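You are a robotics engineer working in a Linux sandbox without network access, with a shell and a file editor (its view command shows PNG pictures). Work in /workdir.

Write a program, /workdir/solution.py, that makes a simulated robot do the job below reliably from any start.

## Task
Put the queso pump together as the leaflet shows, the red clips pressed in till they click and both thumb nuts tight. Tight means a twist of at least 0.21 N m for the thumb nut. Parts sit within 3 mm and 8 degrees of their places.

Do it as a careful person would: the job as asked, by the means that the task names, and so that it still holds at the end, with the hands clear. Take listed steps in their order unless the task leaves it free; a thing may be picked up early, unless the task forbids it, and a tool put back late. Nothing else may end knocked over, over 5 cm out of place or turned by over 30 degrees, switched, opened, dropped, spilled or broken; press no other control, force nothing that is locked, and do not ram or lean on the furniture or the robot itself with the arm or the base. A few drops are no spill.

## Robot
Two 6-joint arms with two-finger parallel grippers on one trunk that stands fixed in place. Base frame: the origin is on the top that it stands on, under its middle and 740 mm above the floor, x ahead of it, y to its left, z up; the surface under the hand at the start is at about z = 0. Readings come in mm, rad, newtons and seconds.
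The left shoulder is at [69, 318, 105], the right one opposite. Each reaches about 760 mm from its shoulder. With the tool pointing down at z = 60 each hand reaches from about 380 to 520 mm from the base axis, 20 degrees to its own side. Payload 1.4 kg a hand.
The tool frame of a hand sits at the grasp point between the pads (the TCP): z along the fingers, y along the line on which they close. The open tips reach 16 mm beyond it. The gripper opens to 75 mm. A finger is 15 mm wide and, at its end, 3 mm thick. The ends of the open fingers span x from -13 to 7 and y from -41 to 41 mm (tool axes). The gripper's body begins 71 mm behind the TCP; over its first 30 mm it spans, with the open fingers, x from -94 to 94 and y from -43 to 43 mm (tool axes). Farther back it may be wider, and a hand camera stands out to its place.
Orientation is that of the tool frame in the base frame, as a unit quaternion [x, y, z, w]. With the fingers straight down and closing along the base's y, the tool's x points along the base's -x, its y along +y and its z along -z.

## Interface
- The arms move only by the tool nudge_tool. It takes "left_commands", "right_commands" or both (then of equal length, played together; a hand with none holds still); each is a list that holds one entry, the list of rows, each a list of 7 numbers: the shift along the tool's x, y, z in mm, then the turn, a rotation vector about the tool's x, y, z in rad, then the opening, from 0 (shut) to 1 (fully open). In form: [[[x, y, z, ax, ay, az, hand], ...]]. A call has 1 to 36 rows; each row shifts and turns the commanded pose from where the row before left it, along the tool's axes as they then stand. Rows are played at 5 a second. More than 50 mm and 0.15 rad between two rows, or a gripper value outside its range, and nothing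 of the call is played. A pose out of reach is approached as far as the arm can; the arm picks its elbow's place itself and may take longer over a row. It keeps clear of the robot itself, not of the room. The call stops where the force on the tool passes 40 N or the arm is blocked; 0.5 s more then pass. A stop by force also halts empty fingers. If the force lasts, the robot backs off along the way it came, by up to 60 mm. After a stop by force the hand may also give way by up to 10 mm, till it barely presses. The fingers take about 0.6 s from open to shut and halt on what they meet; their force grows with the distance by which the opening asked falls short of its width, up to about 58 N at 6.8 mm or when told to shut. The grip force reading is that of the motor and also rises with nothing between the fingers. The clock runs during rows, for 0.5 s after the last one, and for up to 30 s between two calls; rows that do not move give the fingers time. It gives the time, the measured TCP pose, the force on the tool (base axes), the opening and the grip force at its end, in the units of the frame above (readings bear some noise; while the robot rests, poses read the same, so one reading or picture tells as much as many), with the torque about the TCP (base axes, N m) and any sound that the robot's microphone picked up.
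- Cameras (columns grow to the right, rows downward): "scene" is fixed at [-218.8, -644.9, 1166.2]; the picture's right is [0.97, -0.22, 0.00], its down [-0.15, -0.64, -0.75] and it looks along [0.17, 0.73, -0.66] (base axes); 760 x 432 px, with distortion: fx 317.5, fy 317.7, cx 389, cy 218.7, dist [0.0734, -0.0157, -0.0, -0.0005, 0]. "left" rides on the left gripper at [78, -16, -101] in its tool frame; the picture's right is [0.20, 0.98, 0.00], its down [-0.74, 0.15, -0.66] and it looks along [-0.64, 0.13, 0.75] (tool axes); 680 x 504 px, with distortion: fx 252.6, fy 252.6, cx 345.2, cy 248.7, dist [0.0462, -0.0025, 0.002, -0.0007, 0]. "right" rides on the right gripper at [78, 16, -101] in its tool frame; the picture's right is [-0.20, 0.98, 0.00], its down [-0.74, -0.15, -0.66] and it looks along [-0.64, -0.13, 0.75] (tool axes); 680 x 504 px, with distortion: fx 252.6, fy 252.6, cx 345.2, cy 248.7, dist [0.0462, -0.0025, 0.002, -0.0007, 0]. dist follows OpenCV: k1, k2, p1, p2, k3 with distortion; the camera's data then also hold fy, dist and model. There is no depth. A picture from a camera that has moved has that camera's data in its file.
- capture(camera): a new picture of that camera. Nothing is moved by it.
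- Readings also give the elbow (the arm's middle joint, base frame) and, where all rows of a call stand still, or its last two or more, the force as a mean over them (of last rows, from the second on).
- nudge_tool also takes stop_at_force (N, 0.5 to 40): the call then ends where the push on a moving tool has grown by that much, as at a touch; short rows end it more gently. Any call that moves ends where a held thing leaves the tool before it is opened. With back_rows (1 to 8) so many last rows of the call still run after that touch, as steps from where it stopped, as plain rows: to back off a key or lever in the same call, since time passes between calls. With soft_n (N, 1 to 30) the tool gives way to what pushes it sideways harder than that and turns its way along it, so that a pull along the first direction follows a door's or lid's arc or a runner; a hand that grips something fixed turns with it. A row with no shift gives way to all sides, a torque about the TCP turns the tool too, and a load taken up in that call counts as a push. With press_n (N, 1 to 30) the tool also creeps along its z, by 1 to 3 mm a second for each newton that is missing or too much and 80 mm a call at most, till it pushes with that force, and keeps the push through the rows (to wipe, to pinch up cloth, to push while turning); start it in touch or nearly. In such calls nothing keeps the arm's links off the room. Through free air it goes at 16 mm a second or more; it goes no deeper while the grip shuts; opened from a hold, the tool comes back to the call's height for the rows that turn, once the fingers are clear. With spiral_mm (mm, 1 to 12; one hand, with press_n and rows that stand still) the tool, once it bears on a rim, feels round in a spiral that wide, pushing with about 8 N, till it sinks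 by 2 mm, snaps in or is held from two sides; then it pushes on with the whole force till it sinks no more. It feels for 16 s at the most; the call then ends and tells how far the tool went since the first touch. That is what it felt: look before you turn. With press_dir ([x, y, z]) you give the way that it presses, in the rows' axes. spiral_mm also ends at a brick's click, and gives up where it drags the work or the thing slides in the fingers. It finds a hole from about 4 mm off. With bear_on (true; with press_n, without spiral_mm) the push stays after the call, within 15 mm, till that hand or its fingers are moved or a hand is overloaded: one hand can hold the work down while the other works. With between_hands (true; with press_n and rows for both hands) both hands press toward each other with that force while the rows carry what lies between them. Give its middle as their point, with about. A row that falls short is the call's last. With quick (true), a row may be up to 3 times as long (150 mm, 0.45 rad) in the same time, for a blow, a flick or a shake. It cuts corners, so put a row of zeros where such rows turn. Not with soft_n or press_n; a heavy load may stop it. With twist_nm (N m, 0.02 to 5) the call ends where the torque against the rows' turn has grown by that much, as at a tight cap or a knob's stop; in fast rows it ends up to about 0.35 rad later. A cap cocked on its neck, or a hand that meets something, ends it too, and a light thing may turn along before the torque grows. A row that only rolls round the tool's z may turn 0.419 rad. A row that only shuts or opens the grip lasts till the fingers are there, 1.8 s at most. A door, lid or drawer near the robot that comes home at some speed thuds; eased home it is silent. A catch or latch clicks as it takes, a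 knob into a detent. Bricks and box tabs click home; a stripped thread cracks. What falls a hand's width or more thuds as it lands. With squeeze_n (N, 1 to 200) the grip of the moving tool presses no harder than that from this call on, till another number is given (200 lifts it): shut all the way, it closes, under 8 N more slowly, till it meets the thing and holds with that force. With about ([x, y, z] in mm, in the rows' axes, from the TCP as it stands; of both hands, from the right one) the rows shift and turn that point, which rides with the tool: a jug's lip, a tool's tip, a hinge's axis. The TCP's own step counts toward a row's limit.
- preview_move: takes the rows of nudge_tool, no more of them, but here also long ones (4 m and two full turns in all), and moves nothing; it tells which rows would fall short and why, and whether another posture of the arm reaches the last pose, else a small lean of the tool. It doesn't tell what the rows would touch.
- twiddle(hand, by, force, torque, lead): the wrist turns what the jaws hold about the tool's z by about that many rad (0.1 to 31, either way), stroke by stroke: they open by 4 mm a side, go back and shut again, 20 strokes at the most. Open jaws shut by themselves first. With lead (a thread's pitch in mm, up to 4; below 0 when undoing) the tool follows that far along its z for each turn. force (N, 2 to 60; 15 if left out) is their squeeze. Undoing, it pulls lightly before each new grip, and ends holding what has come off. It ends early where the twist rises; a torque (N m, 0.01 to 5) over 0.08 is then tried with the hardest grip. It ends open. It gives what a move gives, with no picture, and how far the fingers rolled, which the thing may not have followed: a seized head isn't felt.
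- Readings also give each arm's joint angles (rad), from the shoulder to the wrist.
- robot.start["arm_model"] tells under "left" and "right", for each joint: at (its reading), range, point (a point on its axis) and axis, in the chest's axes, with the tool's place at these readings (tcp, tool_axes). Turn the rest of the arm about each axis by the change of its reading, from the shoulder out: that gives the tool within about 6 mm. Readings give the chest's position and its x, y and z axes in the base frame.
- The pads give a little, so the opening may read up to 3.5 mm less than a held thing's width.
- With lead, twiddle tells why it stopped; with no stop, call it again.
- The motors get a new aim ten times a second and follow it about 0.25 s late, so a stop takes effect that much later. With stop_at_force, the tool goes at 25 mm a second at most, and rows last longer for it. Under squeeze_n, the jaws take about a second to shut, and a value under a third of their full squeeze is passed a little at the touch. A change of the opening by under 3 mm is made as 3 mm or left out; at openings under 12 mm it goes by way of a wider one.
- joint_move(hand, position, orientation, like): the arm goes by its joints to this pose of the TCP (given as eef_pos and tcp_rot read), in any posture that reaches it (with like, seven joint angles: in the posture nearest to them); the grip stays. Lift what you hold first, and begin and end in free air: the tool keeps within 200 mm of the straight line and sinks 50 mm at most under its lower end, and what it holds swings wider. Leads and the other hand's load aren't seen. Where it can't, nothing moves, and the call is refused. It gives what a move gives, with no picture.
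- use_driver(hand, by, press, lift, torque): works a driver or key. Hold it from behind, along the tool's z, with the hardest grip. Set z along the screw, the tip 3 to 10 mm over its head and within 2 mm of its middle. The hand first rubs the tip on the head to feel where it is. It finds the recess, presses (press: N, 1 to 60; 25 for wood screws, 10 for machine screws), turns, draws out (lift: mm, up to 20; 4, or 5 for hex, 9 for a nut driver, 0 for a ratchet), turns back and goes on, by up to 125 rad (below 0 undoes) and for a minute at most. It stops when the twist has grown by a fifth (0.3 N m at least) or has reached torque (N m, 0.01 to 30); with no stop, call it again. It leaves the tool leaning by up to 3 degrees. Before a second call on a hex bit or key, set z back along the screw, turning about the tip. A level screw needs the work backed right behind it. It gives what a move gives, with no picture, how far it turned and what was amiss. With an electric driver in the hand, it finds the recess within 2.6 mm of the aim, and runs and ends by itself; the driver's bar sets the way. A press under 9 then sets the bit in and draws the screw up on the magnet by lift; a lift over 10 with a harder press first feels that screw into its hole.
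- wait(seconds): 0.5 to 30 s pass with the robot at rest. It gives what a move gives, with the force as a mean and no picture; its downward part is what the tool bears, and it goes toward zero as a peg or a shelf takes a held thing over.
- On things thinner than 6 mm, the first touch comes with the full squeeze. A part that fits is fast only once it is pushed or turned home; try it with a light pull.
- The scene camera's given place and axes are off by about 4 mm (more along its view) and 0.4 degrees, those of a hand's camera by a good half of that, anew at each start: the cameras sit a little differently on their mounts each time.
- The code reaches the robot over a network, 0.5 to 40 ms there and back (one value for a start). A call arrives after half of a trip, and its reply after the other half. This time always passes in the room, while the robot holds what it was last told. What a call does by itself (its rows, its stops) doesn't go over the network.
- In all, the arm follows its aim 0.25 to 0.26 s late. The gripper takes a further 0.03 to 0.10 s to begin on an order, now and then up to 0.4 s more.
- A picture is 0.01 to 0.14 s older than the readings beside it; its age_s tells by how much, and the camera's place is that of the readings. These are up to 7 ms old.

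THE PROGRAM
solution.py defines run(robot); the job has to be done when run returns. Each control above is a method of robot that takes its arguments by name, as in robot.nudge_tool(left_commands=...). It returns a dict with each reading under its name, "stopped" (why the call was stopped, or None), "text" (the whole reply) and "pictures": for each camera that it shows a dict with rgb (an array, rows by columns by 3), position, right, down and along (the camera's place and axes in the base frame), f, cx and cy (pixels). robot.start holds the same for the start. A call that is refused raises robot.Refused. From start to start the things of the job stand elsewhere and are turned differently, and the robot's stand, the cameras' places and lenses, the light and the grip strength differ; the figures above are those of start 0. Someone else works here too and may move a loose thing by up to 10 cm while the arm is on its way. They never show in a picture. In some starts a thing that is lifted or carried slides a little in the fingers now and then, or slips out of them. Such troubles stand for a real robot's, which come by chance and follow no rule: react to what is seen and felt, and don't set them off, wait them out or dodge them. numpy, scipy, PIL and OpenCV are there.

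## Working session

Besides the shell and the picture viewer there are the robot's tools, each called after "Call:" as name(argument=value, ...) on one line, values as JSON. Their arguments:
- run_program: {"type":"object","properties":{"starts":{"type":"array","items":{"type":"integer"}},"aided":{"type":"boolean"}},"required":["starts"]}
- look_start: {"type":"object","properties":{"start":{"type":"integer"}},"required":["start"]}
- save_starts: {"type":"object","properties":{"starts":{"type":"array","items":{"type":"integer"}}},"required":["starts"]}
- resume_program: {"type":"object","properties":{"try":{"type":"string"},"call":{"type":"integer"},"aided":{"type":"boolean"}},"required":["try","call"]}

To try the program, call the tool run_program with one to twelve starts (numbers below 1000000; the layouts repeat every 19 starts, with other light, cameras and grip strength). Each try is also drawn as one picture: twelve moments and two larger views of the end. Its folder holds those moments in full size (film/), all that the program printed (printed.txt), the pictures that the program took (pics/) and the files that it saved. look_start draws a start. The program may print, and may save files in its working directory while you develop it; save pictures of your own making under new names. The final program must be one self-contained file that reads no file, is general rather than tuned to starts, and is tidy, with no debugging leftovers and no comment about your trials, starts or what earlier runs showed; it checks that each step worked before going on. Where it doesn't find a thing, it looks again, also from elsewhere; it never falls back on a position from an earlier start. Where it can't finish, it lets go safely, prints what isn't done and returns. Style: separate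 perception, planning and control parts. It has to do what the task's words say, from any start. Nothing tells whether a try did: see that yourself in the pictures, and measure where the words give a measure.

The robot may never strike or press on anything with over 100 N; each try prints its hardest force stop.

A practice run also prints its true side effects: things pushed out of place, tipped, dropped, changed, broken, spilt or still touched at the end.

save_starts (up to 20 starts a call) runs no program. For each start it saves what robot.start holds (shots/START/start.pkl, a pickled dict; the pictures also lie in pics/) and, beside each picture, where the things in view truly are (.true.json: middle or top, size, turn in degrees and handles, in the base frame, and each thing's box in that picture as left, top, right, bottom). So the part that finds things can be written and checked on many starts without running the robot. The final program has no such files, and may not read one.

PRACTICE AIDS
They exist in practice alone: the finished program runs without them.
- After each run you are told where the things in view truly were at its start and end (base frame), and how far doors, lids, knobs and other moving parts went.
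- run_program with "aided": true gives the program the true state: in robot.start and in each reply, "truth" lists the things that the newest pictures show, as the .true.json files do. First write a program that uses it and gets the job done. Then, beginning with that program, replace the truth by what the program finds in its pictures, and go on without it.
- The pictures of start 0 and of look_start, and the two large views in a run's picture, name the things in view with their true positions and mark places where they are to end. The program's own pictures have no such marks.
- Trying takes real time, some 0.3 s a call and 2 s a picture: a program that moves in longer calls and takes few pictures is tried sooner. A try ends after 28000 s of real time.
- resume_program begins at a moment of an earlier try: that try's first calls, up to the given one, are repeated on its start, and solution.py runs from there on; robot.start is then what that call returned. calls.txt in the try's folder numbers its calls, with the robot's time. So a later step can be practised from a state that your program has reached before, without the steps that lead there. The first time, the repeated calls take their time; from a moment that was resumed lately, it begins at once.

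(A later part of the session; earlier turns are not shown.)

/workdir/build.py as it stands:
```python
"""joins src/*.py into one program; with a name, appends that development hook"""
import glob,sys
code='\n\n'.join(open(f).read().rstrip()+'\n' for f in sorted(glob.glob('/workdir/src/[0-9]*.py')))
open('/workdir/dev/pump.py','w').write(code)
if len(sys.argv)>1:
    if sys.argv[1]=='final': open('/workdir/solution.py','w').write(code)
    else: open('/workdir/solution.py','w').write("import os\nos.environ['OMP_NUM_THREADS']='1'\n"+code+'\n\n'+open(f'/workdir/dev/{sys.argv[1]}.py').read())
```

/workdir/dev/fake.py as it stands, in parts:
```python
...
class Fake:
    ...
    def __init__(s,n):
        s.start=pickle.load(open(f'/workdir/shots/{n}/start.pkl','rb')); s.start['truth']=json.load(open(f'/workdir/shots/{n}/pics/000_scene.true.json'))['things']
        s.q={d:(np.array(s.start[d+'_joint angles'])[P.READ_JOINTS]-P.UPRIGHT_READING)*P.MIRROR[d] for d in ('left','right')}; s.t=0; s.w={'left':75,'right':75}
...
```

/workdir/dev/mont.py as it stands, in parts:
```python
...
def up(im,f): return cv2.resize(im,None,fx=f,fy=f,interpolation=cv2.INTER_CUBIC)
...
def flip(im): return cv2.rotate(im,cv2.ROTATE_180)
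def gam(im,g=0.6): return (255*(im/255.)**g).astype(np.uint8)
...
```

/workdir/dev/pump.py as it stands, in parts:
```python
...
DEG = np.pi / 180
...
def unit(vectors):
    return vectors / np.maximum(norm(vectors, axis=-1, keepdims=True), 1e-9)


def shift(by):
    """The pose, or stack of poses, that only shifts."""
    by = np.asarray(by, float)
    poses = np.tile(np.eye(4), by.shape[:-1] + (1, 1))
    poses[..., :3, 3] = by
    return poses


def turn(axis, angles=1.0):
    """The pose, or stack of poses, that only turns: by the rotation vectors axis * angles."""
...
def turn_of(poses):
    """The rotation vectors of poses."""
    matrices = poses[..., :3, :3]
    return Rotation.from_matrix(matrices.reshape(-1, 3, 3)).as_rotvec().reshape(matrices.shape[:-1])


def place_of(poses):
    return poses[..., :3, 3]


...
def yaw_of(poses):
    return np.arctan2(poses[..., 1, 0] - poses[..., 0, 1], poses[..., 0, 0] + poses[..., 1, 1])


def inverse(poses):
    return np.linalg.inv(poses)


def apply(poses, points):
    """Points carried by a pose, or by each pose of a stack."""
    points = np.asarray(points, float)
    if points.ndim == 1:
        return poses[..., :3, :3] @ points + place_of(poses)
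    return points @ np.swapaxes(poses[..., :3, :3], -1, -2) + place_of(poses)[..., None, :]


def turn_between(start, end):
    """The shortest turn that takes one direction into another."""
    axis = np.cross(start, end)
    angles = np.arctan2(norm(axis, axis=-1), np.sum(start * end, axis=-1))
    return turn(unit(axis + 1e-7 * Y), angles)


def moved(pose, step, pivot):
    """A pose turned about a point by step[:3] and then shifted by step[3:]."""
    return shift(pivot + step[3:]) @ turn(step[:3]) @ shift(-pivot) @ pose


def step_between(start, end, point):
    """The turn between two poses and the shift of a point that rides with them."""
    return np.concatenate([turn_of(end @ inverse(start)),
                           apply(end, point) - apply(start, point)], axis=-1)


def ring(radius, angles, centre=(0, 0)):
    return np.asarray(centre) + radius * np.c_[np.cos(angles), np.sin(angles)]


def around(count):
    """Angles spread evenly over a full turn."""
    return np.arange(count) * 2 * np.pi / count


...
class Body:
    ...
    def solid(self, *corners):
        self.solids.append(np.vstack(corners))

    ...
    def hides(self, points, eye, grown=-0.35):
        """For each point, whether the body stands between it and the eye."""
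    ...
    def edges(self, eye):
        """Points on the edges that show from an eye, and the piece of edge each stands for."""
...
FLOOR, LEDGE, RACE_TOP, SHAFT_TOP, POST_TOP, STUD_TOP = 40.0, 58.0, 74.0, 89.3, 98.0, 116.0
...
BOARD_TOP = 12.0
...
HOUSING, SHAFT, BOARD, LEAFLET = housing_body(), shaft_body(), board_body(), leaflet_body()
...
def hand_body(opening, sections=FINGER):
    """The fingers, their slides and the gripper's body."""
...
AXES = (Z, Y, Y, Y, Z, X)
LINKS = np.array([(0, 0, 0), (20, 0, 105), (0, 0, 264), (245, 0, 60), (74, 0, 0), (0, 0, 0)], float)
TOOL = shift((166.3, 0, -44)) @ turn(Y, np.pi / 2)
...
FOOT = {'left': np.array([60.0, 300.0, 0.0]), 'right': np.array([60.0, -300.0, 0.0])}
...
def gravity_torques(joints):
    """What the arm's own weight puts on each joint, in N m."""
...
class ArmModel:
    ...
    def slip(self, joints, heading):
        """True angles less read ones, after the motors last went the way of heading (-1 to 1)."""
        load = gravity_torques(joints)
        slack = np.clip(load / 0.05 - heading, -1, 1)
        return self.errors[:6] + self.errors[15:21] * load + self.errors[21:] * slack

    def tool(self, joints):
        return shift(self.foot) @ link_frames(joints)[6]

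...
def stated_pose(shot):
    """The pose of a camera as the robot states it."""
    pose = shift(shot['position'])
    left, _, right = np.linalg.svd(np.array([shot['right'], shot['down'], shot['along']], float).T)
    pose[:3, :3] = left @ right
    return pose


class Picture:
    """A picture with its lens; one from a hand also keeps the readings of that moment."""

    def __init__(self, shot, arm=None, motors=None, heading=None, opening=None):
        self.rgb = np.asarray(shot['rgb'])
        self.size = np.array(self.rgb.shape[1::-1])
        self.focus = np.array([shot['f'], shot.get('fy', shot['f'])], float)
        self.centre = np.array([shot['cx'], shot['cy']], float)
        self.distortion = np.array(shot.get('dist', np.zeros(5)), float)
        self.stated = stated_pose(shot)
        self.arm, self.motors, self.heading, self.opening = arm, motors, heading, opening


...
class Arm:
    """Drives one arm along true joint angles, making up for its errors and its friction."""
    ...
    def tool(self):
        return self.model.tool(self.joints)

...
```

```bash
cd /workdir/src
cat > 40_picture.py <<'E'
# ----------------------------------------------------------------------------------------------
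# Perception: pictures and edges
# ----------------------------------------------------------------------------------------------

def stated_pose(shot):
    """The pose of a camera as the robot states it."""
    pose = shift(shot['position'])
    left, _, right = np.linalg.svd(np.array([shot['right'], shot['down'], shot['along']], float).T)
    pose[:3, :3] = left @ right
    return pose


class Picture:
    """A picture with its lens; one from a hand also keeps the readings of that moment."""

    DIRECTIONS = 8

    def __init__(self, shot, arm=None, motors=None, heading=None, opening=None):
        self.rgb = np.asarray(shot['rgb'])
        self.size = np.array(self.rgb.shape[1::-1])
        self.focus = np.array([shot['f'], shot.get('fy', shot['f'])], float)
        self.centre = np.array([shot['cx'], shot['cy']], float)
        self.distortion = np.array(shot.get('dist', np.zeros(5)), float)
        self.stated = stated_pose(shot)
        self.arm, self.motors, self.heading, self.opening = arm, motors, heading, opening
        self.place_camera()

    def place_camera(self):
        """Works out the camera's pose from the arm's calibration as it now stands."""
        self.pose = self.stated
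        if self.arm:
            self.tool = self.arm.tool(self.motors + self.arm.slip(self.motors, self.heading))
            self.pose = self.tool @ self.arm.camera
        self.from_world = inverse(self.pose)

    @property
    def eye(self):
        return place_of(self.pose)

    def pixels(self, points):
        """Where points show; those behind the camera fall far outside the picture."""
        local = apply(self.from_world, points)
        flat = local[..., :2] / np.maximum(local[..., 2:], 0.01)
        x, y = np.moveaxis(np.clip(flat, -3, 3), -1, 0)
        k1, k2, p1, p2, k3 = self.distortion
        r2 = np.minimum(x * x + y * y, 4)
        gain = 1 + r2 * (k1 + r2 * (k2 + r2 * k3))
        bent = np.stack([x * gain + 2 * p1 * x * y + p2 * (r2 + 2 * x * x),
                         y * gain + 2 * p2 * x * y + p1 * (r2 + 2 * y * y)], axis=-1)
        return np.clip(flat, -9, 9) * self.focus + (bent - np.clip(flat, -3, 3)) * self.focus + self.centre

    def shows(self, points, screens=()):
        """Whether points lie in the picture, hidden neither by the hand nor by (body, pose) screens."""
        pixels = self.pixels(points)
        shown = ((pixels > 3) & (pixels < self.size - 4)).all(-1)
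        screens = [(body, pose, 0.0) for body, pose in screens]
        if self.arm:
            screens.append((hand_body(round(self.opening)), self.tool, 0.8))
        for body, pose, grown in screens:
            back = inverse(pose)
            shown[shown] = ~body.hides(apply(back, points[shown]), apply(back, self.eye), grown)
        return shown

    def sample(self, pixels, image=None, smooth=cv2.INTER_LINEAR):
        """An image's values at a two-dimensional array of pixel places."""
        image = self.rgb if image is None else image
        return cv2.remap(image, pixels.astype('f4'), None, smooth, borderMode=cv2.BORDER_REPLICATE).astype('f4')

    def edges_of(self, body, pose, screens=()):
        """A body's edge points in view: their places, pixels, normals and lengths in the picture."""
        points, pieces = body.edges(apply(inverse(pose), self.eye))
        points, pieces = apply(pose, points), pieces @ pose[:3, :3].T
        shown = self.shows(points, screens)
        points, pixels = points[shown], self.pixels(points[shown])
        along = (self.pixels(points + pieces[shown] / 10) - pixels) * 10
        return points, pixels, unit(along)[:, ::-1] * (-1, 1), norm(along, axis=1)

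    def nearest_edges(self, pixels, normals, span):
        """How far along each normal the likeliest edge within a span lies, and how clear it is."""
        offsets = np.arange(-span - 1, span + 1.01, 0.5)
        line = pixels[:, None] + offsets[:, None] * normals[:, None]
        aside = (normals[:, ::-1] * (-1, 1))[:, None]
        left, middle, right = (self.sample(line + k * aside, smooth=cv2.INTER_CUBIC) for k in (-1, 0, 1))
        profile = (left + middle + right) / 3
        across = norm(profile[:, 2:] - profile[:, :-2], axis=2)
        lengthwise = norm(left - right, axis=2)[:, 2:-2] / 2
        before, here, after = across[:, :-2], across[:, 1:-1], across[:, 2:]
        contrast = (here - 0.8 * lengthwise - 1.5) / (4 + 0.06 * profile[:, 2:-2].mean(2))
        clarity = np.where((here >= before) & (here >= after), np.maximum(contrast, 0), 0)
        best = (np.sqrt(clarity) * np.exp(-0.5 * (offsets[2:-2] / (0.55 * span)) ** 2)).argmax(1)
        before, here, after, clarity = (a[np.arange(len(best)), best] for a in (before, here, after, clarity))
        between_samples = 0.25 * (before - after) / np.minimum(before - 2 * here + after, -1e-6)
        return offsets[2:-2][best] + np.clip(between_samples, -0.3, 0.3), np.minimum(clarity, 1)

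    def edge_maps(self, low, high):
        """For each direction, how much each pixel of a window looks like an edge across it."""
        grid = np.stack(np.meshgrid(np.arange(low[0], high[0]), np.arange(low[1], high[1])), -1)
        window = cv2.GaussianBlur(self.sample(grid), (0, 0), 0.7)
        gx, gy = (cv2.Sobel(window, -1, *order, scale=1 / 8) for order in ((1, 0), (0, 1)))
        xx, xy, yy = ((a * b).sum(2) for a, b in ((gx, gx), (gx, gy), (gy, gy)))
        slopes = np.array([np.sqrt(np.maximum(xx * c * c + 2 * xy * c * s + yy * s * s, 0))
                           for c, s in ring(1, around(self.DIRECTIONS) / 2)], 'f4')
        clear = np.maximum(slopes - np.roll(slopes, self.DIRECTIONS // 2, 0) - 1, 0)
        return np.tanh(clear / (5 + 0.09 * window.mean(2)))

    def direction_of(self, normals):
        angles = np.arctan2(normals[..., 1], normals[..., 0])
        return np.round(angles / np.pi * self.DIRECTIONS).astype(int) % self.DIRECTIONS


@dataclass
class Fit:
    """A body's pose as pictures give it, and the share of its edges that they bear out."""
    pose: np.ndarray
    support: float = 0.0
    length: float = 0.0
    information: np.ndarray = None


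def fit_edges(body, pose, pictures, spread, spans=(4, 3, 2, 2), screens=(), axes=np.eye(4), prior=None):
    """Moves a body till its edges lie on those of the pictures.

    spread says how far it may turn about and shift along the given axes from the prior pose.
    Several pictures may each be off by a little, as their cameras are not placed exactly.
    """
    prior = pose if prior is None else prior
    count = len(pictures)
    to_axes = np.kron(np.eye(2), axes[:3, :3].T) / np.asarray(spread, float)[:, None]
    stiffness = np.eye(6 + 2 * count) * (1.0 if count > 1 else 1e6)
    stiffness[:6, :6] = to_axes.T @ to_axes
    nudges = np.zeros((count, 2))
    for span in spans:
        middle, rates, misses, clarity, lengths = apply(pose, body.middle), [], [], [], []
        for index, picture in enumerate(pictures):
            points, pixels, normals, length = picture.edges_of(body, pose, screens)
            if len(points):
                miss, clear = picture.nearest_edges(pixels + nudges[index], normals, span)
                local = apply(picture.from_world, points)
                slope = np.c_[normals, -np.sum(normals * local[:, :2], 1) / local[:, 2]]
                slope = (slope * picture.focus[0] / local[:, 2:]) @ picture.pose[:3, :3].T
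                rate = np.c_[np.cross(points - middle, slope), slope, np.zeros((len(points), 2 * count))]
                rate[:, 6 + 2 * index:8 + 2 * index] = normals
                rates.append(rate), misses.append(miss), clarity.append(clear), lengths.append(length)
        if not rates:
            return Fit(pose)
        rates, misses, clarity, lengths = map(np.concatenate, (rates, misses, clarity, lengths))
        strain = np.r_[step_between(prior, pose, body.middle), nudges.ravel()]
        step = np.zeros(len(strain))
        for _ in range(4):
            agreement = 1 / (1 + ((misses - rates @ step) / (0.25 * span)) ** 2)
            weights = clarity * agreement ** 2 * np.minimum(lengths / 3, 1) / (0.15 * span) ** 2
            information = rates.T @ (rates * weights[:, None])
            step = np.linalg.solve(information + stiffness, rates.T @ (weights * misses) - stiffness @ strain)
        pose, nudges = moved(pose, step[:6], middle), nudges + step[6:].reshape(-1, 2)
    borne_out = clarity * np.exp(-0.5 * ((misses - rates @ step) / 0.7) ** 2)
    return Fit(pose, lengths @ borne_out / lengths.sum(), lengths.sum(), information[:6, :6])


def slide_onto_edges(body, pose, picture, reach, screens=()):
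    """A body's pose, swung about the camera by up to reach pixels to where its edges match best."""
    points, pixels, normals, lengths = picture.edges_of(body, pose, screens)
    if len(points) < 10:
        return pose
    low = pixels.min(0).astype(int) - reach - 1
    maps = picture.edge_maps(low, pixels.max(0).astype(int) + reach + 3)
    size = 2 * reach + 1
    scores = np.zeros((size, size))
    for (x, y), direction, length in zip(np.round(pixels - low).astype(int) - reach, picture.direction_of(normals), lengths):
        scores += length * maps[direction, y:y + size, x:x + size]
    offset = np.array(np.unravel_index(scores.argmax(), scores.shape))[::-1] - reach
    local = apply(picture.from_world, points.mean(0))
    swing = turn_between(unit(local), unit(local + np.r_[offset / picture.focus, 0] * local[2]))
    return picture.pose @ swing @ picture.from_world @ pose


class Grid:
    """Cells on a level plane, onto which pictures are laid out as seen from above."""

    def __init__(self, low, high, cell):
        self.low, self.cell = np.asarray(low, float), cell
        self.places = np.stack(np.meshgrid(*(np.arange(a, b, cell) for a, b in zip(low, high)), indexing='ij'), -1)

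    def lay_out(self, picture, height, screens=()):
        """The colours that a picture shows for the cells at a height, and where it shows any."""
        points = np.dstack([self.places, np.broadcast_to(height, self.places.shape[:2])])
        shown = picture.shows(points.reshape(-1, 3), screens).reshape(points.shape[:2])
        toward = picture.eye - points
        return picture.sample(picture.pixels(points)), shown & (toward[..., 2] > 0.4 * norm(toward, axis=2))

    def stamp(self, outlines, radius):
        """A square pattern of cells around the origin, 1 within the convex outlines."""
        half = int(radius / self.cell)
        pattern = np.zeros((2 * half + 1, 2 * half + 1), 'f4')
        for outline in outlines:
            cells = np.round((outline[:, ::-1] / self.cell + half) * 16).astype('i4')
            cv2.fillConvexPoly(pattern, cv2.convexHull(cells), 1, shift=4)
        return pattern

    def best_match(self, values, pattern, yaws):
        """The score and the level pose with which a pattern matches the cells' values best."""
        best = (-np.inf, None)
        for yaw in yaws:
            spin = cv2.getRotationMatrix2D((len(pattern) // 2,) * 2, yaw / DEG, 1)
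            scores = cv2.filter2D(values, -1, cv2.warpAffine(pattern, spin, pattern.shape), borderType=cv2.BORDER_CONSTANT)
            if scores.max() > best[0]:
                cell = np.unravel_index(scores.argmax(), scores.shape)
                best = (scores.max(), shift((*self.places[cell], 0)) @ turn(Z, yaw))
        return best
E
cat > 42_housing.py <<'E'
# ----------------------------------------------------------------------------------------------
# Perception: the housing, and the arms' calibration on it
# ----------------------------------------------------------------------------------------------

LOOSE_SPREAD = (0.15, 0.15, 0.15, 30, 30, 30)


def sight_housing(picture, guess, reach, screens=()):
    """The housing's fit in one picture near a guessed pose, or None if it doesn't show clearly."""
    start = slide_onto_edges(HOUSING, guess, picture, reach, screens) if reach else guess
    spans = (8, 6, 4, 3, 2, 2) if reach > 12 else (4, 3, 2, 2)
    fit = fit_edges(HOUSING, start, [picture], LOOSE_SPREAD, spans, screens)
    return fit if fit.support > 0.55 and fit.length > 350 else None


def search_housing(pictures, low, high):
    """Looks all over an area for the bright rim of the race; gives the best picture and fit."""
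    grid = Grid(low, high, 3.0)
    rim = grid.stamp([solid[:, :2] for solid in HOUSING.solids if solid[:, 2].max() == RACE_TOP], 125)
    rim = cv2.GaussianBlur(rim, (0, 0), 0.7) - cv2.GaussianBlur(rim, (0, 0), 2.5)
    matches = []
    for picture in pictures:
        colours, shown = grid.lay_out(picture, BOARD_TOP + RACE_TOP)
        light = np.log(colours[..., 2] + 10)
        ridges = np.clip((light - cv2.GaussianBlur(light, (0, 0), 3)) / 0.2, -1, 1) * shown
        matches.append((*grid.best_match(ridges.astype('f4'), rim, around(60)), picture))
    best = (None, None)
    for _, pose, picture in sorted(matches, key=lambda match: -match[0])[:5]:
        fit = sight_housing(picture, shift(BOARD_TOP * Z) @ pose, 14)
        if fit and (best[1] is None or fit.support * fit.length ** 0.2 > best[1].support * best[1].length ** 0.2):
            best = (picture, fit)
    return best


class Calibration:
    """Fits an arm's errors and the housing's pose to that arm's sightings of the housing."""

    UNEXPLAINED = np.diag(np.r_[np.full(3, 0.07 * DEG), np.full(3, 0.3)] ** 2)

    def __init__(self, arm, housing, spread):
        self.arm, self.housing, self.guess, self.spread = arm, housing, housing, np.array(spread, float)
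        self.pictures, self.seen, self.whiten = [], [], []

    def add(self, picture, fit):
        to_camera = np.kron(np.eye(2), picture.from_world[:3, :3])
        doubt = to_camera @ np.linalg.inv(fit.information + 1e-3 * np.eye(6)) @ to_camera.T
        self.pictures.append(picture)
        self.seen.append(picture.from_world @ fit.pose)
        self.whiten.append(np.linalg.cholesky(np.linalg.inv(4 * doubt + self.UNEXPLAINED)).T)
        self.solve()

    def misses(self, unknowns):
        """What the sightings leave unexplained with these errors and this step of the housing."""
        self.arm.errors, self.step = unknowns[:-6], unknowns[-6:]
        self.housing = moved(self.guess, self.step, place_of(self.guess))
        motors, headings = (np.array([getattr(p, name) for p in self.pictures]) for name in ('motors', 'heading'))
        cameras = self.arm.tool(motors + self.arm.slip(motors, headings)) @ self.arm.camera
        misses = step_between(np.array(self.seen), inverse(cameras) @ self.housing, HOUSING.middle)
        return (np.array(self.whiten) @ misses[..., None])[..., 0]

    def solve(self):
        usual, spread = np.r_[self.arm.USUAL, np.zeros(6)], np.r_[self.arm.SPREAD, self.spread]
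        unknowns = np.r_[self.arm.errors, step_between(self.guess, self.housing, np.zeros(3))]
        for round_ in range(3):
            misses = self.misses(unknowns)
            trust = 1 / np.sqrt(1 + np.sum(misses ** 2, 1, keepdims=True) / 16) if round_ else 1.0
            rates = np.array([(trust * (self.misses(unknowns + 1e-3 * probe) - misses) / 1e-3).ravel()
                              for probe in np.diag(spread)]).T
            pull = rates.T @ (trust * misses).ravel() + (unknowns - usual) / spread
            unknowns = unknowns - spread * np.linalg.solve(rates.T @ rates + np.eye(len(spread)), pull)
        self.misses(unknowns)

    def use(self, pictures, screens=()):
        """Adds each picture that shows the housing, those nearest to a known posture first."""
        waiting = [picture for picture in pictures if picture not in self.pictures]
        while waiting:
            known = np.array([picture.motors for picture in self.pictures])
            picture = min(waiting, key=lambda other: norm(known - other.motors, axis=1).min())
            waiting.remove(picture)
            picture.place_camera()
            fit = sight_housing(picture, self.housing, 30 if len(known) < 6 else 12, screens)
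            if fit:
                self.add(picture, fit)
        for picture in pictures:
            picture.place_camera()
E
cd ..; python3 build.py
cat > dev/data.py <<'E'
import sys; sys.path.insert(0,'/workdir/dev')
import pump as P; from pump import *; import pickle,glob,time,rec
from mont import mont,up,gam,flip
np.set_printoptions(precision=2,suppress=True,linewidth=190)
RUNS={int(d.split('start')[1]):d for d in glob.glob('/workdir/runs/00[78]_start*')}
def load(n):
    raw=pickle.load(open(RUNS[n]+'/pics.pkl','rb')); st=pickle.load(open(f'/workdir/shots/{n}/start.pkl','rb'))
    class R: start=st
    arms={s:Arm(R,s).model for s in ('left','right')}; pics=[]
    for d in raw:
        p=Picture.__new__(Picture); p.__dict__.update(d); p.arm=arms[d['arm']]; p.place_camera(); pics.append(p)
    return arms,pics,st
def truth(n):
    out=[]
    for name,kw,r in rec.load(RUNS[n]+'/rec.pkl'):
        t=r.get('truth') or []; t=t if isinstance(t,list) else t['things']
        for a in t:
            if 'centre' in a and not any(a['name']==b['name'] and norm(np.subtract(a['centre'],b['centre']))<4 for b in out): out.append(a)
    return out
def draw(pic,items,crop=None,size=None,g=.7):
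    im=gam(np.ascontiguousarray(pic.rgb[:,:,::-1]),g); U=[pic.edges_of(b,T)[1] for b,T in items]; A=np.vstack(U+[np.zeros((0,2))])
    lo=np.zeros(2,int); f=1
    if crop is not None and len(A):
        c=(A.min(0)+A.max(0))/2; h=(A.max(0)-A.min(0)).max()/2+crop; lo=np.maximum(c-h,0).astype(int); hi=(c+h).astype(int); im=im[lo[1]:hi[1],lo[0]:hi[0]]
    if size: f=size/max(im.shape[:2]); im=up(im,f)
    for a,b in (A-lo+.5)*f-.5: cv2.circle(im,(int(a*16),int(b*16)),11,(0,255,0),-1,cv2.LINE_AA,4)
    return flip(im)
E
cat > dev/t_cal.py <<'E'
from data import *
for n in sorted(RUNS):
    arms,pics,st=load(n); t=time.time(); H=None; out={}
    for side in ('left','right'):
        ps=[p for p in pics if p.arm.side==side]
        if not ps: continue
        y=FOOT[side][1]
        pic,fit=search_housing([p for p in ps if p.tag=='fan'],(100,y-500),(520,y+500))
        if pic is None: print(n,side,'NOT FOUND'); continue
        if H is None: c=Calibration(arms[side],shift((*place_of(fit.pose)[:2],12))@turn(Z,yaw_of(fit.pose)),(.02,.02,.2,50,50,.1))
        else: c=Calibration(arms[side],H,(1e-3,)*3+(.1,)*3)
        c.add(pic,fit); c.use(ps); H=c.housing; e=arms[side].errors
        m=np.array([step_between(s,p.from_world@H,HOUSING.middle) for s,p in zip(c.seen,c.pictures)])
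        print(n,side,f'{fit.support:.2f} {fit.length:.0f} n={len(c.pictures)}',place_of(H),turn_of(H)/DEG,'rms',m[:,:3].std(0)/DEG,m[:,3:].std(0),f'{time.time()-t:.1f}s\n    ',e[:6]/DEG,e[6:9],e[9:12]/DEG,e[12:15],e[15:21]*1e3,e[21:]/DEG)
        out[side]=(e,c)
    pickle.dump((H,{s:arms[s].errors for s in out}),open(f'/tmp/cal{n}.pkl','wb'))
E
cd dev; OMP_NUM_THREADS=1 python3 t_cal.py
```

```text
0 left 0.95 1459 n=14 [345.74 353.25  12.  ] [0.03 0.56 0.38] rms [0.11 0.18 0.1 ] [0.34 0.39 0.4 ] 3.8s
     [ 0.3  -0.17  0.   -2.94 -0.1   2.35] [-0.68  0.11  2.41] [-0.18 -0.01 -0.13] [-0.96  1.88  0.06] [ 0.    0.48  0.07  1.4  -0.44  0.  ] [0.06 0.1  0.15 0.15 0.08 0.05]
1 left 0.95 1338 n=13 [330.03 -46.32  12.  ] [-0.15  0.72  0.69] rms [0.06 0.07 0.05] [0.27 0.33 0.24] 3.2s
     [ 0.31 -0.   -0.01  2.01  0.32  3.51] [ 0.32 -0.25  0.2 ] [-0.04 -0.14  0.01] [-0.06  0.3  -2.21] [0.   0.58 0.4  3.17 0.3  0.  ] [0.17 0.15 0.15 0.15 0.11 0.09]
1 right 0.94 1238 n=14 [330.03 -46.32  12.  ] [0.04 0.87 0.7 ] rms [0.14 0.08 0.1 ] [0.28 0.3  0.39] 6.5s
     [ 0.21  0.38 -0.13 -0.75  1.49 -1.69] [-4.1   0.24  2.02] [-0.02 -0.14  0.03] [-1.74 -0.8   1.55] [0.   0.32 0.19 2.   2.42 0.  ] [0.16 0.15 0.15 0.15 0.08 0.03]
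2 left 0.91 2025 n=15 [280.55 282.05  12.  ] [  1.48   0.39 169.11] rms [0.16 0.19 0.14] [0.29 0.3  0.43] 4.1s
     [ 0.27  0.06  0.02  1.53 -0.87  3.59] [ 0.37  0.04 -0.15] [-0.12 -0.09  0.04] [-2.1   0.24  1.73] [0.   0.35 0.18 1.95 0.05 0.  ] [0.14 0.23 0.15 0.15 0.1  0.07]
3 left 0.95 1646 n=14 [313.66 360.15  12.  ] [0.35 1.19 2.12] rms [0.09 0.14 0.1 ] [0.25 0.35 0.46] 4.1s
     [-0.4   0.19  0.54  0.15  3.25 -1.16] [ 0.02 -0.48  3.1 ] [-0.26  0.08 -0.2 ] [ 1.2   2.08 -0.98] [0.   0.26 0.21 2.59 0.18 0.  ] [0.15 0.13 0.15 0.15 0.11 0.06]
4 left 0.96 1523 n=14 [335.03 351.48  12.  ] [0.06 0.82 0.11] rms [0.07 0.12 0.08] [0.43 0.31 0.25] 3.9s
     [ 0.15  0.36 -0.33 -0.07 -0.18  1.51] [-0.08  0.03  1.48] [-0.1  -0.14  0.02] [ 0.55 -0.08  0.09] [0.   0.32 0.12 2.14 1.01 0.  ] [0.16 0.02 0.15 0.15 0.19 0.07]
5 left 0.92 1504 n=14 [335.99 -44.17  12.  ] [-0.2   0.8   0.42] rms [0.07 0.12 0.09] [0.25 0.53 0.33] 3.1s
     [ 0.72 -0.1  -0.09  0.33 -0.84  5.64] [0.15 0.35 1.07] [-0.02  0.07 -0.05] [ 1.16  1.08 -1.81] [ 0.    0.86  0.45  3.35 -0.51  0.  ] [0.14 0.15 0.15 0.15 0.16 0.08]
5 right 0.89 1076 n=14 [335.99 -44.17  12.  ] [-0.03  0.95  0.41] rms [0.14 0.08 0.08] [0.24 0.17 0.37] 6.4s
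     [ 0.59  0.59 -0.43  3.68  0.01 -2.3 ] [17.47  3.68 -0.84] [-0.07  0.24  0.11] [ 0.88 -1.44 -0.13] [0.   0.28 0.28 2.21 2.26 0.  ] [0.16 0.15 0.15 0.15 0.08 0.04]
6 left 0.94 1679 n=14 [291.62 341.11  12.  ] [ -0.44   0.38 -85.71] rms [0.12 0.14 0.12] [0.26 0.51 0.43] 4.0s
     [-0.05 -0.14 -0.09  2.61  0.1  -2.69] [ 0.17  0.27 -1.92] [-0.02 -0.06  0.  ] [-0.91 -0.26  0.76] [ 0.    0.12  0.12 -0.23  0.58  0.  ] [0.11 0.2  0.15 0.15 0.06 0.1 ]
7 left 0.87 703 n=13 [336.4  -44.12  12.  ] [-0.08  0.56  0.3 ] rms [0.06 0.11 0.07] [0.19 0.27 0.33] 3.0s
     [-0.14 -0.67  0.22 -0.56  2.02  1.04] [-0.17 -0.06  0.5 ] [-0.03 -0.14 -0.03] [-2.69  0.77 -1.56] [ 0.    0.95  0.44  2.9  -0.1   0.  ] [0.14 0.15 0.15 0.15 0.15 0.07]
7 right NOT FOUND
8 left 0.95 1425 n=14 [351.17 341.88  12.  ] [-0.26  0.69 -0.89] rms [0.15 0.11 0.11] [0.35 0.33 0.59] 3.9s
     [ 0.23  0.23 -0.31 -3.85 -2.74 -4.18] [-0.45  0.56  3.85] [0.09 0.25 0.1 ] [ 0.58 -1.71  0.64] [0.   0.55 0.08 0.81 0.64 0.  ] [0.2  0.09 0.15 0.15 0.15 0.08]
9 left 0.96 1559 n=14 [327.47 347.84  12.  ] [ 0.06  0.42 -0.27] rms [0.1  0.09 0.06] [0.25 0.29 0.38] 3.9s
     [-0.09 -0.04 -0.56  2.4  -0.67 -0.44] [ 0.42 -0.04 -2.52] [-0.15 -0.13 -0.02] [ 2.08 -0.15 -5.54] [0.   0.02 0.14 2.72 2.15 0.  ] [0.15 0.12 0.15 0.15 0.12 0.11]
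10 left 0.95 1390 n=15 [324.56 353.15  12.  ] [0.01 0.96 2.4 ] rms [0.09 0.11 0.1 ] [0.27 0.23 0.34] 3.9s
     [-0.21 -0.1  -0.07  0.05 -0.15 -3.83] [0.15 0.1  0.47] [-0.01 -0.22 -0.17] [ 0.19  1.52 -0.66] [0.   0.15 0.07 1.09 0.93 0.  ] [0.14 0.26 0.15 0.15 0.17 0.08]
12 left 0.90 706 n=13 [337.82 -46.99  12.  ] [0.   0.93 0.21] rms [0.07 0.11 0.11] [0.17 0.34 0.44] 2.8s
     [-0.24  0.04 -0.27 -0.53  1.66 -0.6 ] [-0.22  0.    2.67] [ 0.23 -0.06 -0.12] [-4.26  1.87 -1.55] [ 0.    0.89  0.48  3.6  -0.54  0.  ] [0.13 0.15 0.15 0.15 0.2  0.06]
12 right 0.93 1204 n=14 [337.82 -46.99  12.  ] [0.   0.89 0.21] rms [0.08 0.07 0.04] [0.1  0.24 0.38] 6.1s
     [ 0.78  0.18 -0.76  1.13 -1.8  -3.59] [ 6.98  5.61 -0.73] [-0.14  0.15  0.21] [-1.07 -2.99 -0.83] [0.   0.45 0.44 3.28 2.15 0.  ] [0.14 0.15 0.15 0.15 0.09 0.07]
16 left NOT FOUND
16 right 0.95 1722 n=11 [206.56  79.18  12.  ] [-1.14 -1.46 91.59] rms [0.06 0.09 0.09] [0.28 0.3  0.23] 4.4s
     [-0.77 -0.76 -0.15  2.27  1.19 -4.39] [ 0.62  0.25 -2.6 ] [ 0.23 -0.16 -0.09] [ 2.69  0.88 -3.45] [0.   0.63 0.36 3.45 1.42 0.  ] [0.18 0.15 0.15 0.15 0.11 0.09]
17 left 0.91 1860 n=18 [228.   348.82  12.  ] [-0.88 -0.62 88.49] rms [0.12 0.13 0.1 ] [0.31 0.23 0.34] 3.9s
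     [-0.06 -0.   -1.01 -0.31  1.2  -0.24] [-0.23 -0.1  -1.48] [ 0.1   0.1  -0.05] [-0.08  0.6   0.75] [ 0.    0.32 -0.02 -0.42  0.51  0.  ] [0.13 0.21 0.15 0.15 0.14 0.06]
```

```bash
cd /workdir/dev; cat > t_sight.py <<'E'
from data import *
D=[]
for n in sorted(RUNS):
    arms,pics,st=load(n); h=[t for t in truth(n) if 'housing' in t['name']][0]
    H=shift((*h['centre'][:2],12))@turn(Z,(h['yaw']+90)*DEG)@shift((12,0,0))
    for side in ('left','right'):
        ps=[p for p in pics if p.arm.side==side]
        if not ps: continue
        fits=[(p,sight_housing(p,H,45)) for p in ps if p.tag=='ring']; fits=[f for f in fits if f[1]]
        pic,fit=max(fits,key=lambda f:f[1].support)
        c=Calibration(arms[side],H,(.02,.02,.2,50,50,.1)); c.add(pic,fit); c.use(ps)
        D.append(dict(n=n,side=side,H=H,mount=arms[side].mount,q=np.array([p.motors for p in c.pictures]),h=np.array([p.heading for p in c.pictures]),seen=np.array(c.seen),W=np.array(c.whiten),e=arms[side].errors))
        print(n,side,len(fits),len(c.pictures),end='; ')
pickle.dump(D,open('sights.pkl','wb'))
E
OMP_NUM_THREADS=1 python3 t_sight.py
cat > t_model.py <<'E'
from data import *
D=pickle.load(open('sights.pkl','rb'))
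def pred(d,p):
    q,h=d['q'],d['h']; g=gravity_torques(q)
    sl=np.clip(g/p['g0']-h*p['hk'],-1,1)
    qq=q+p['off']+p['flex']*g+p['play']*sl+p['scale']*q+p['ecs']*np.sin(q)+p['ecc']*np.cos(q)+p['fh']*h
    F=shift(FOOT[d['side']]+p['foot'])@turn(np.r_[p['tilt'],0])
    for i,(ax,l) in enumerate(zip(AXES,LINKS)):
        F=F@shift(l+p['link'][3*i:3*i+3])@turn(p['twist'][3*i:3*i+3])@turn(ax,qq[:,i])
        if i==0: F=F@turn(Y,p['bflex'][0]*g[:,1])
    return F@TOOL@moved(d['mount'],p['mount'],place_of(d['mount']))
BASE=dict(off=(np.zeros(6),np.full(6,3*DEG)),foot=(np.zeros(3),np.full(3,10.)),mount=(np.zeros(6),np.r_[[.3*DEG]*3,[1.5]*3]),flex=(np.array([0,.4,.3,2.5,2,2])*1e-3,np.array([.1,.5,.5,2,2,2])*1e-3),play=(np.full(6,.15*DEG),np.full(6,.1*DEG)),tilt=(np.zeros(2),np.full(2,1*DEG)))
ZERO=dict(g0=.05,hk=1,scale=0,ecs=0,ecc=0,fh=0,link=np.zeros(18),twist=np.zeros(18),bflex=[0])
def fit(d,spec,fix={}):
    mu=np.concatenate([v[0] for v in spec.values()]); sd=np.concatenate([v[1] for v in spec.values()]); cut=np.cumsum([len(v[0]) for v in spec.values()])[:-1]
    par=lambda x:{**ZERO,**fix,**dict(zip(spec,np.split(mu+sd*x,cut)))}
    raw=lambda x:step_between(d['seen'],inverse(pred(d,par(x)))@d['H'],HOUSING.middle)
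    f=lambda x:(d['W']@raw(x)[...,None]).ravel()
    x=np.zeros(len(mu))
    for it in range(3):
        r=f(x); J=np.array([(f(x+1e-3*e)-r)/1e-3 for e in np.eye(len(x))]).T; A=J.T@J+np.eye(len(x)); x-=np.linalg.solve(A,J.T@r+x)
    r=f(x); return r@r+x@x+np.linalg.slogdet(A)[1],raw(x),par(x)
def test(name,extra={},fix={},show=()):
    R=[fit(d,{**BASE,**extra},fix) for d in D if d['n'] not in (16,17)]; m=np.vstack([r[1] for r in R])
    print(f'{name:10s} ev {np.mean([r[0] for r in R]):.1f}',m[:,:3].std(0)/DEG,m[:,3:].std(0))
    for k,s in show: v=np.array([r[2][k] for r in R])*s; print('     ',k,v.mean(0),'sd',v.std(0))
    return R
z=lambda n,s:(np.zeros(n),np.full(n,s))
if __name__=='__main__':
    test('base',show=(('tilt',1/DEG),('foot',1),('off',1/DEG),('play',1/DEG),('flex',1e3)))
    test('link',dict(link=z(18,2.)),show=(('link',1),('tilt',1/DEG)))
    test('twist',dict(twist=z(18,.3*DEG)),show=(('twist',1/DEG),))
    test('scale',dict(scale=z(6,.005)),show=(('scale',100),))
    test('ecc',dict(ecs=z(6,.005),ecc=z(6,.005)),show=(('ecs',100),('ecc',100)))
    test('fh',dict(fh=z(6,.1*DEG)),show=(('fh',1/DEG),))
    for g0 in (.01,.2,1): test(f'g0 {g0}',fix=dict(g0=g0))
    for hk in (0,3): test(f'hk {hk}',fix=dict(hk=hk))
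E
OMP_NUM_THREADS=1 python3 t_model.py
```

```text
0 left 9 14; 1 left 6 13; 1 right 8 14; 2 left 8 16; 3 left 8 14; 4 left 9 14; 5 left 3 14; 5 right 6 14; 6 left 8 14; 7 left 8 12; 7 right 1 13; 8 left 5 14; 9 left 6 14; 10 left 8 15; 12 left 9 12; 12 right 8 14; 16 left 4 14; 16 right 6 11; 17 left 9 18; base       ev 208.0 [0.1  0.11 0.09] [0.26 0.33 0.4 ]
      tilt [-0.03 -0.81] sd [0.18 0.22]
      foot [ 2.66 -0.66 -1.75] sd [9.68 2.43 2.15]
      off [-0.02 -0.01 -0.09 -0.16  0.22 -0.37] sd [0.46 0.28 0.33 2.41 1.49 2.91]
      play [0.14 0.15 0.15 0.15 0.11 0.07] sd [0.03 0.04 0.   0.   0.05 0.02]
      flex [0.   0.57 0.49 3.69 2.67 2.  ] sd [0.   0.24 0.12 1.32 1.15 0.  ]
link       ev 218.4 [0.1  0.11 0.09] [0.23 0.31 0.35]
      link [ 0.1  -0.03 -0.06 -0.54  0.01 -0.06  0.    0.01  0.16  0.67  0.01  0.12 -0.62  0.01 -0.25 -0.2  -0.09 -0.25] sd [0.37 0.09 0.1  0.71 0.13 0.1  0.06 0.13 0.57 0.53 0.13 0.29 0.66 0.13 0.49 1.18 0.35 0.49]
      tilt [-0.03 -0.8 ] sd [0.18 0.22]
twist      ev 209.8 [0.1  0.11 0.08] [0.23 0.29 0.36]
      twist [-0.   -0.07  0.   -0.01  0.    0.   -0.04 -0.   -0.04  0.1  -0.    0.06  0.01 -0.08  0.   -0.    0.06  0.  ] sd [0.01 0.02 0.   0.17 0.   0.03 0.16 0.   0.12 0.16 0.02 0.12 0.1  0.11 0.01 0.03 0.09 0.01]
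scale      ev 213.6 [0.09 0.11 0.09] [0.25 0.32 0.38]
      scale [-0.08  0.06  0.05 -0.27 -0.18  0.01] sd [0.13 0.13 0.19 0.21 0.22 0.05]
ecc        ev 210.0 [0.09 0.11 0.08] [0.22 0.29 0.35]
      ecs [-0.07  0.03  0.11 -0.13 -0.21  0.02] sd [0.26 0.09 0.18 0.15 0.25 0.07]
      ecc [ 0.02  0.19  0.14  0.24  0.15 -0.05] sd [0.46 0.21 0.22 0.19 0.3  0.1 ]
fh         ev 210.5 [0.1  0.11 0.09] [0.24 0.3  0.37]
      fh [ 0.   -0.03 -0.   -0.02 -0.02  0.04] sd [0.02 0.04 0.03 0.02 0.06 0.01]
g0 0.01    ev 207.3 [0.1  0.12 0.1 ] [0.27 0.32 0.38]
g0 0.2     ev 210.6 [0.1  0.11 0.09] [0.26 0.36 0.39]
g0 1       ev 214.8 [0.11 0.11 0.09] [0.27 0.36 0.38]
hk 0       ev 253.2 [0.11 0.14 0.13] [0.35 0.43 0.44]
hk 3       ev 217.5 [0.1  0.12 0.1 ] [0.29 0.36 0.39]
```

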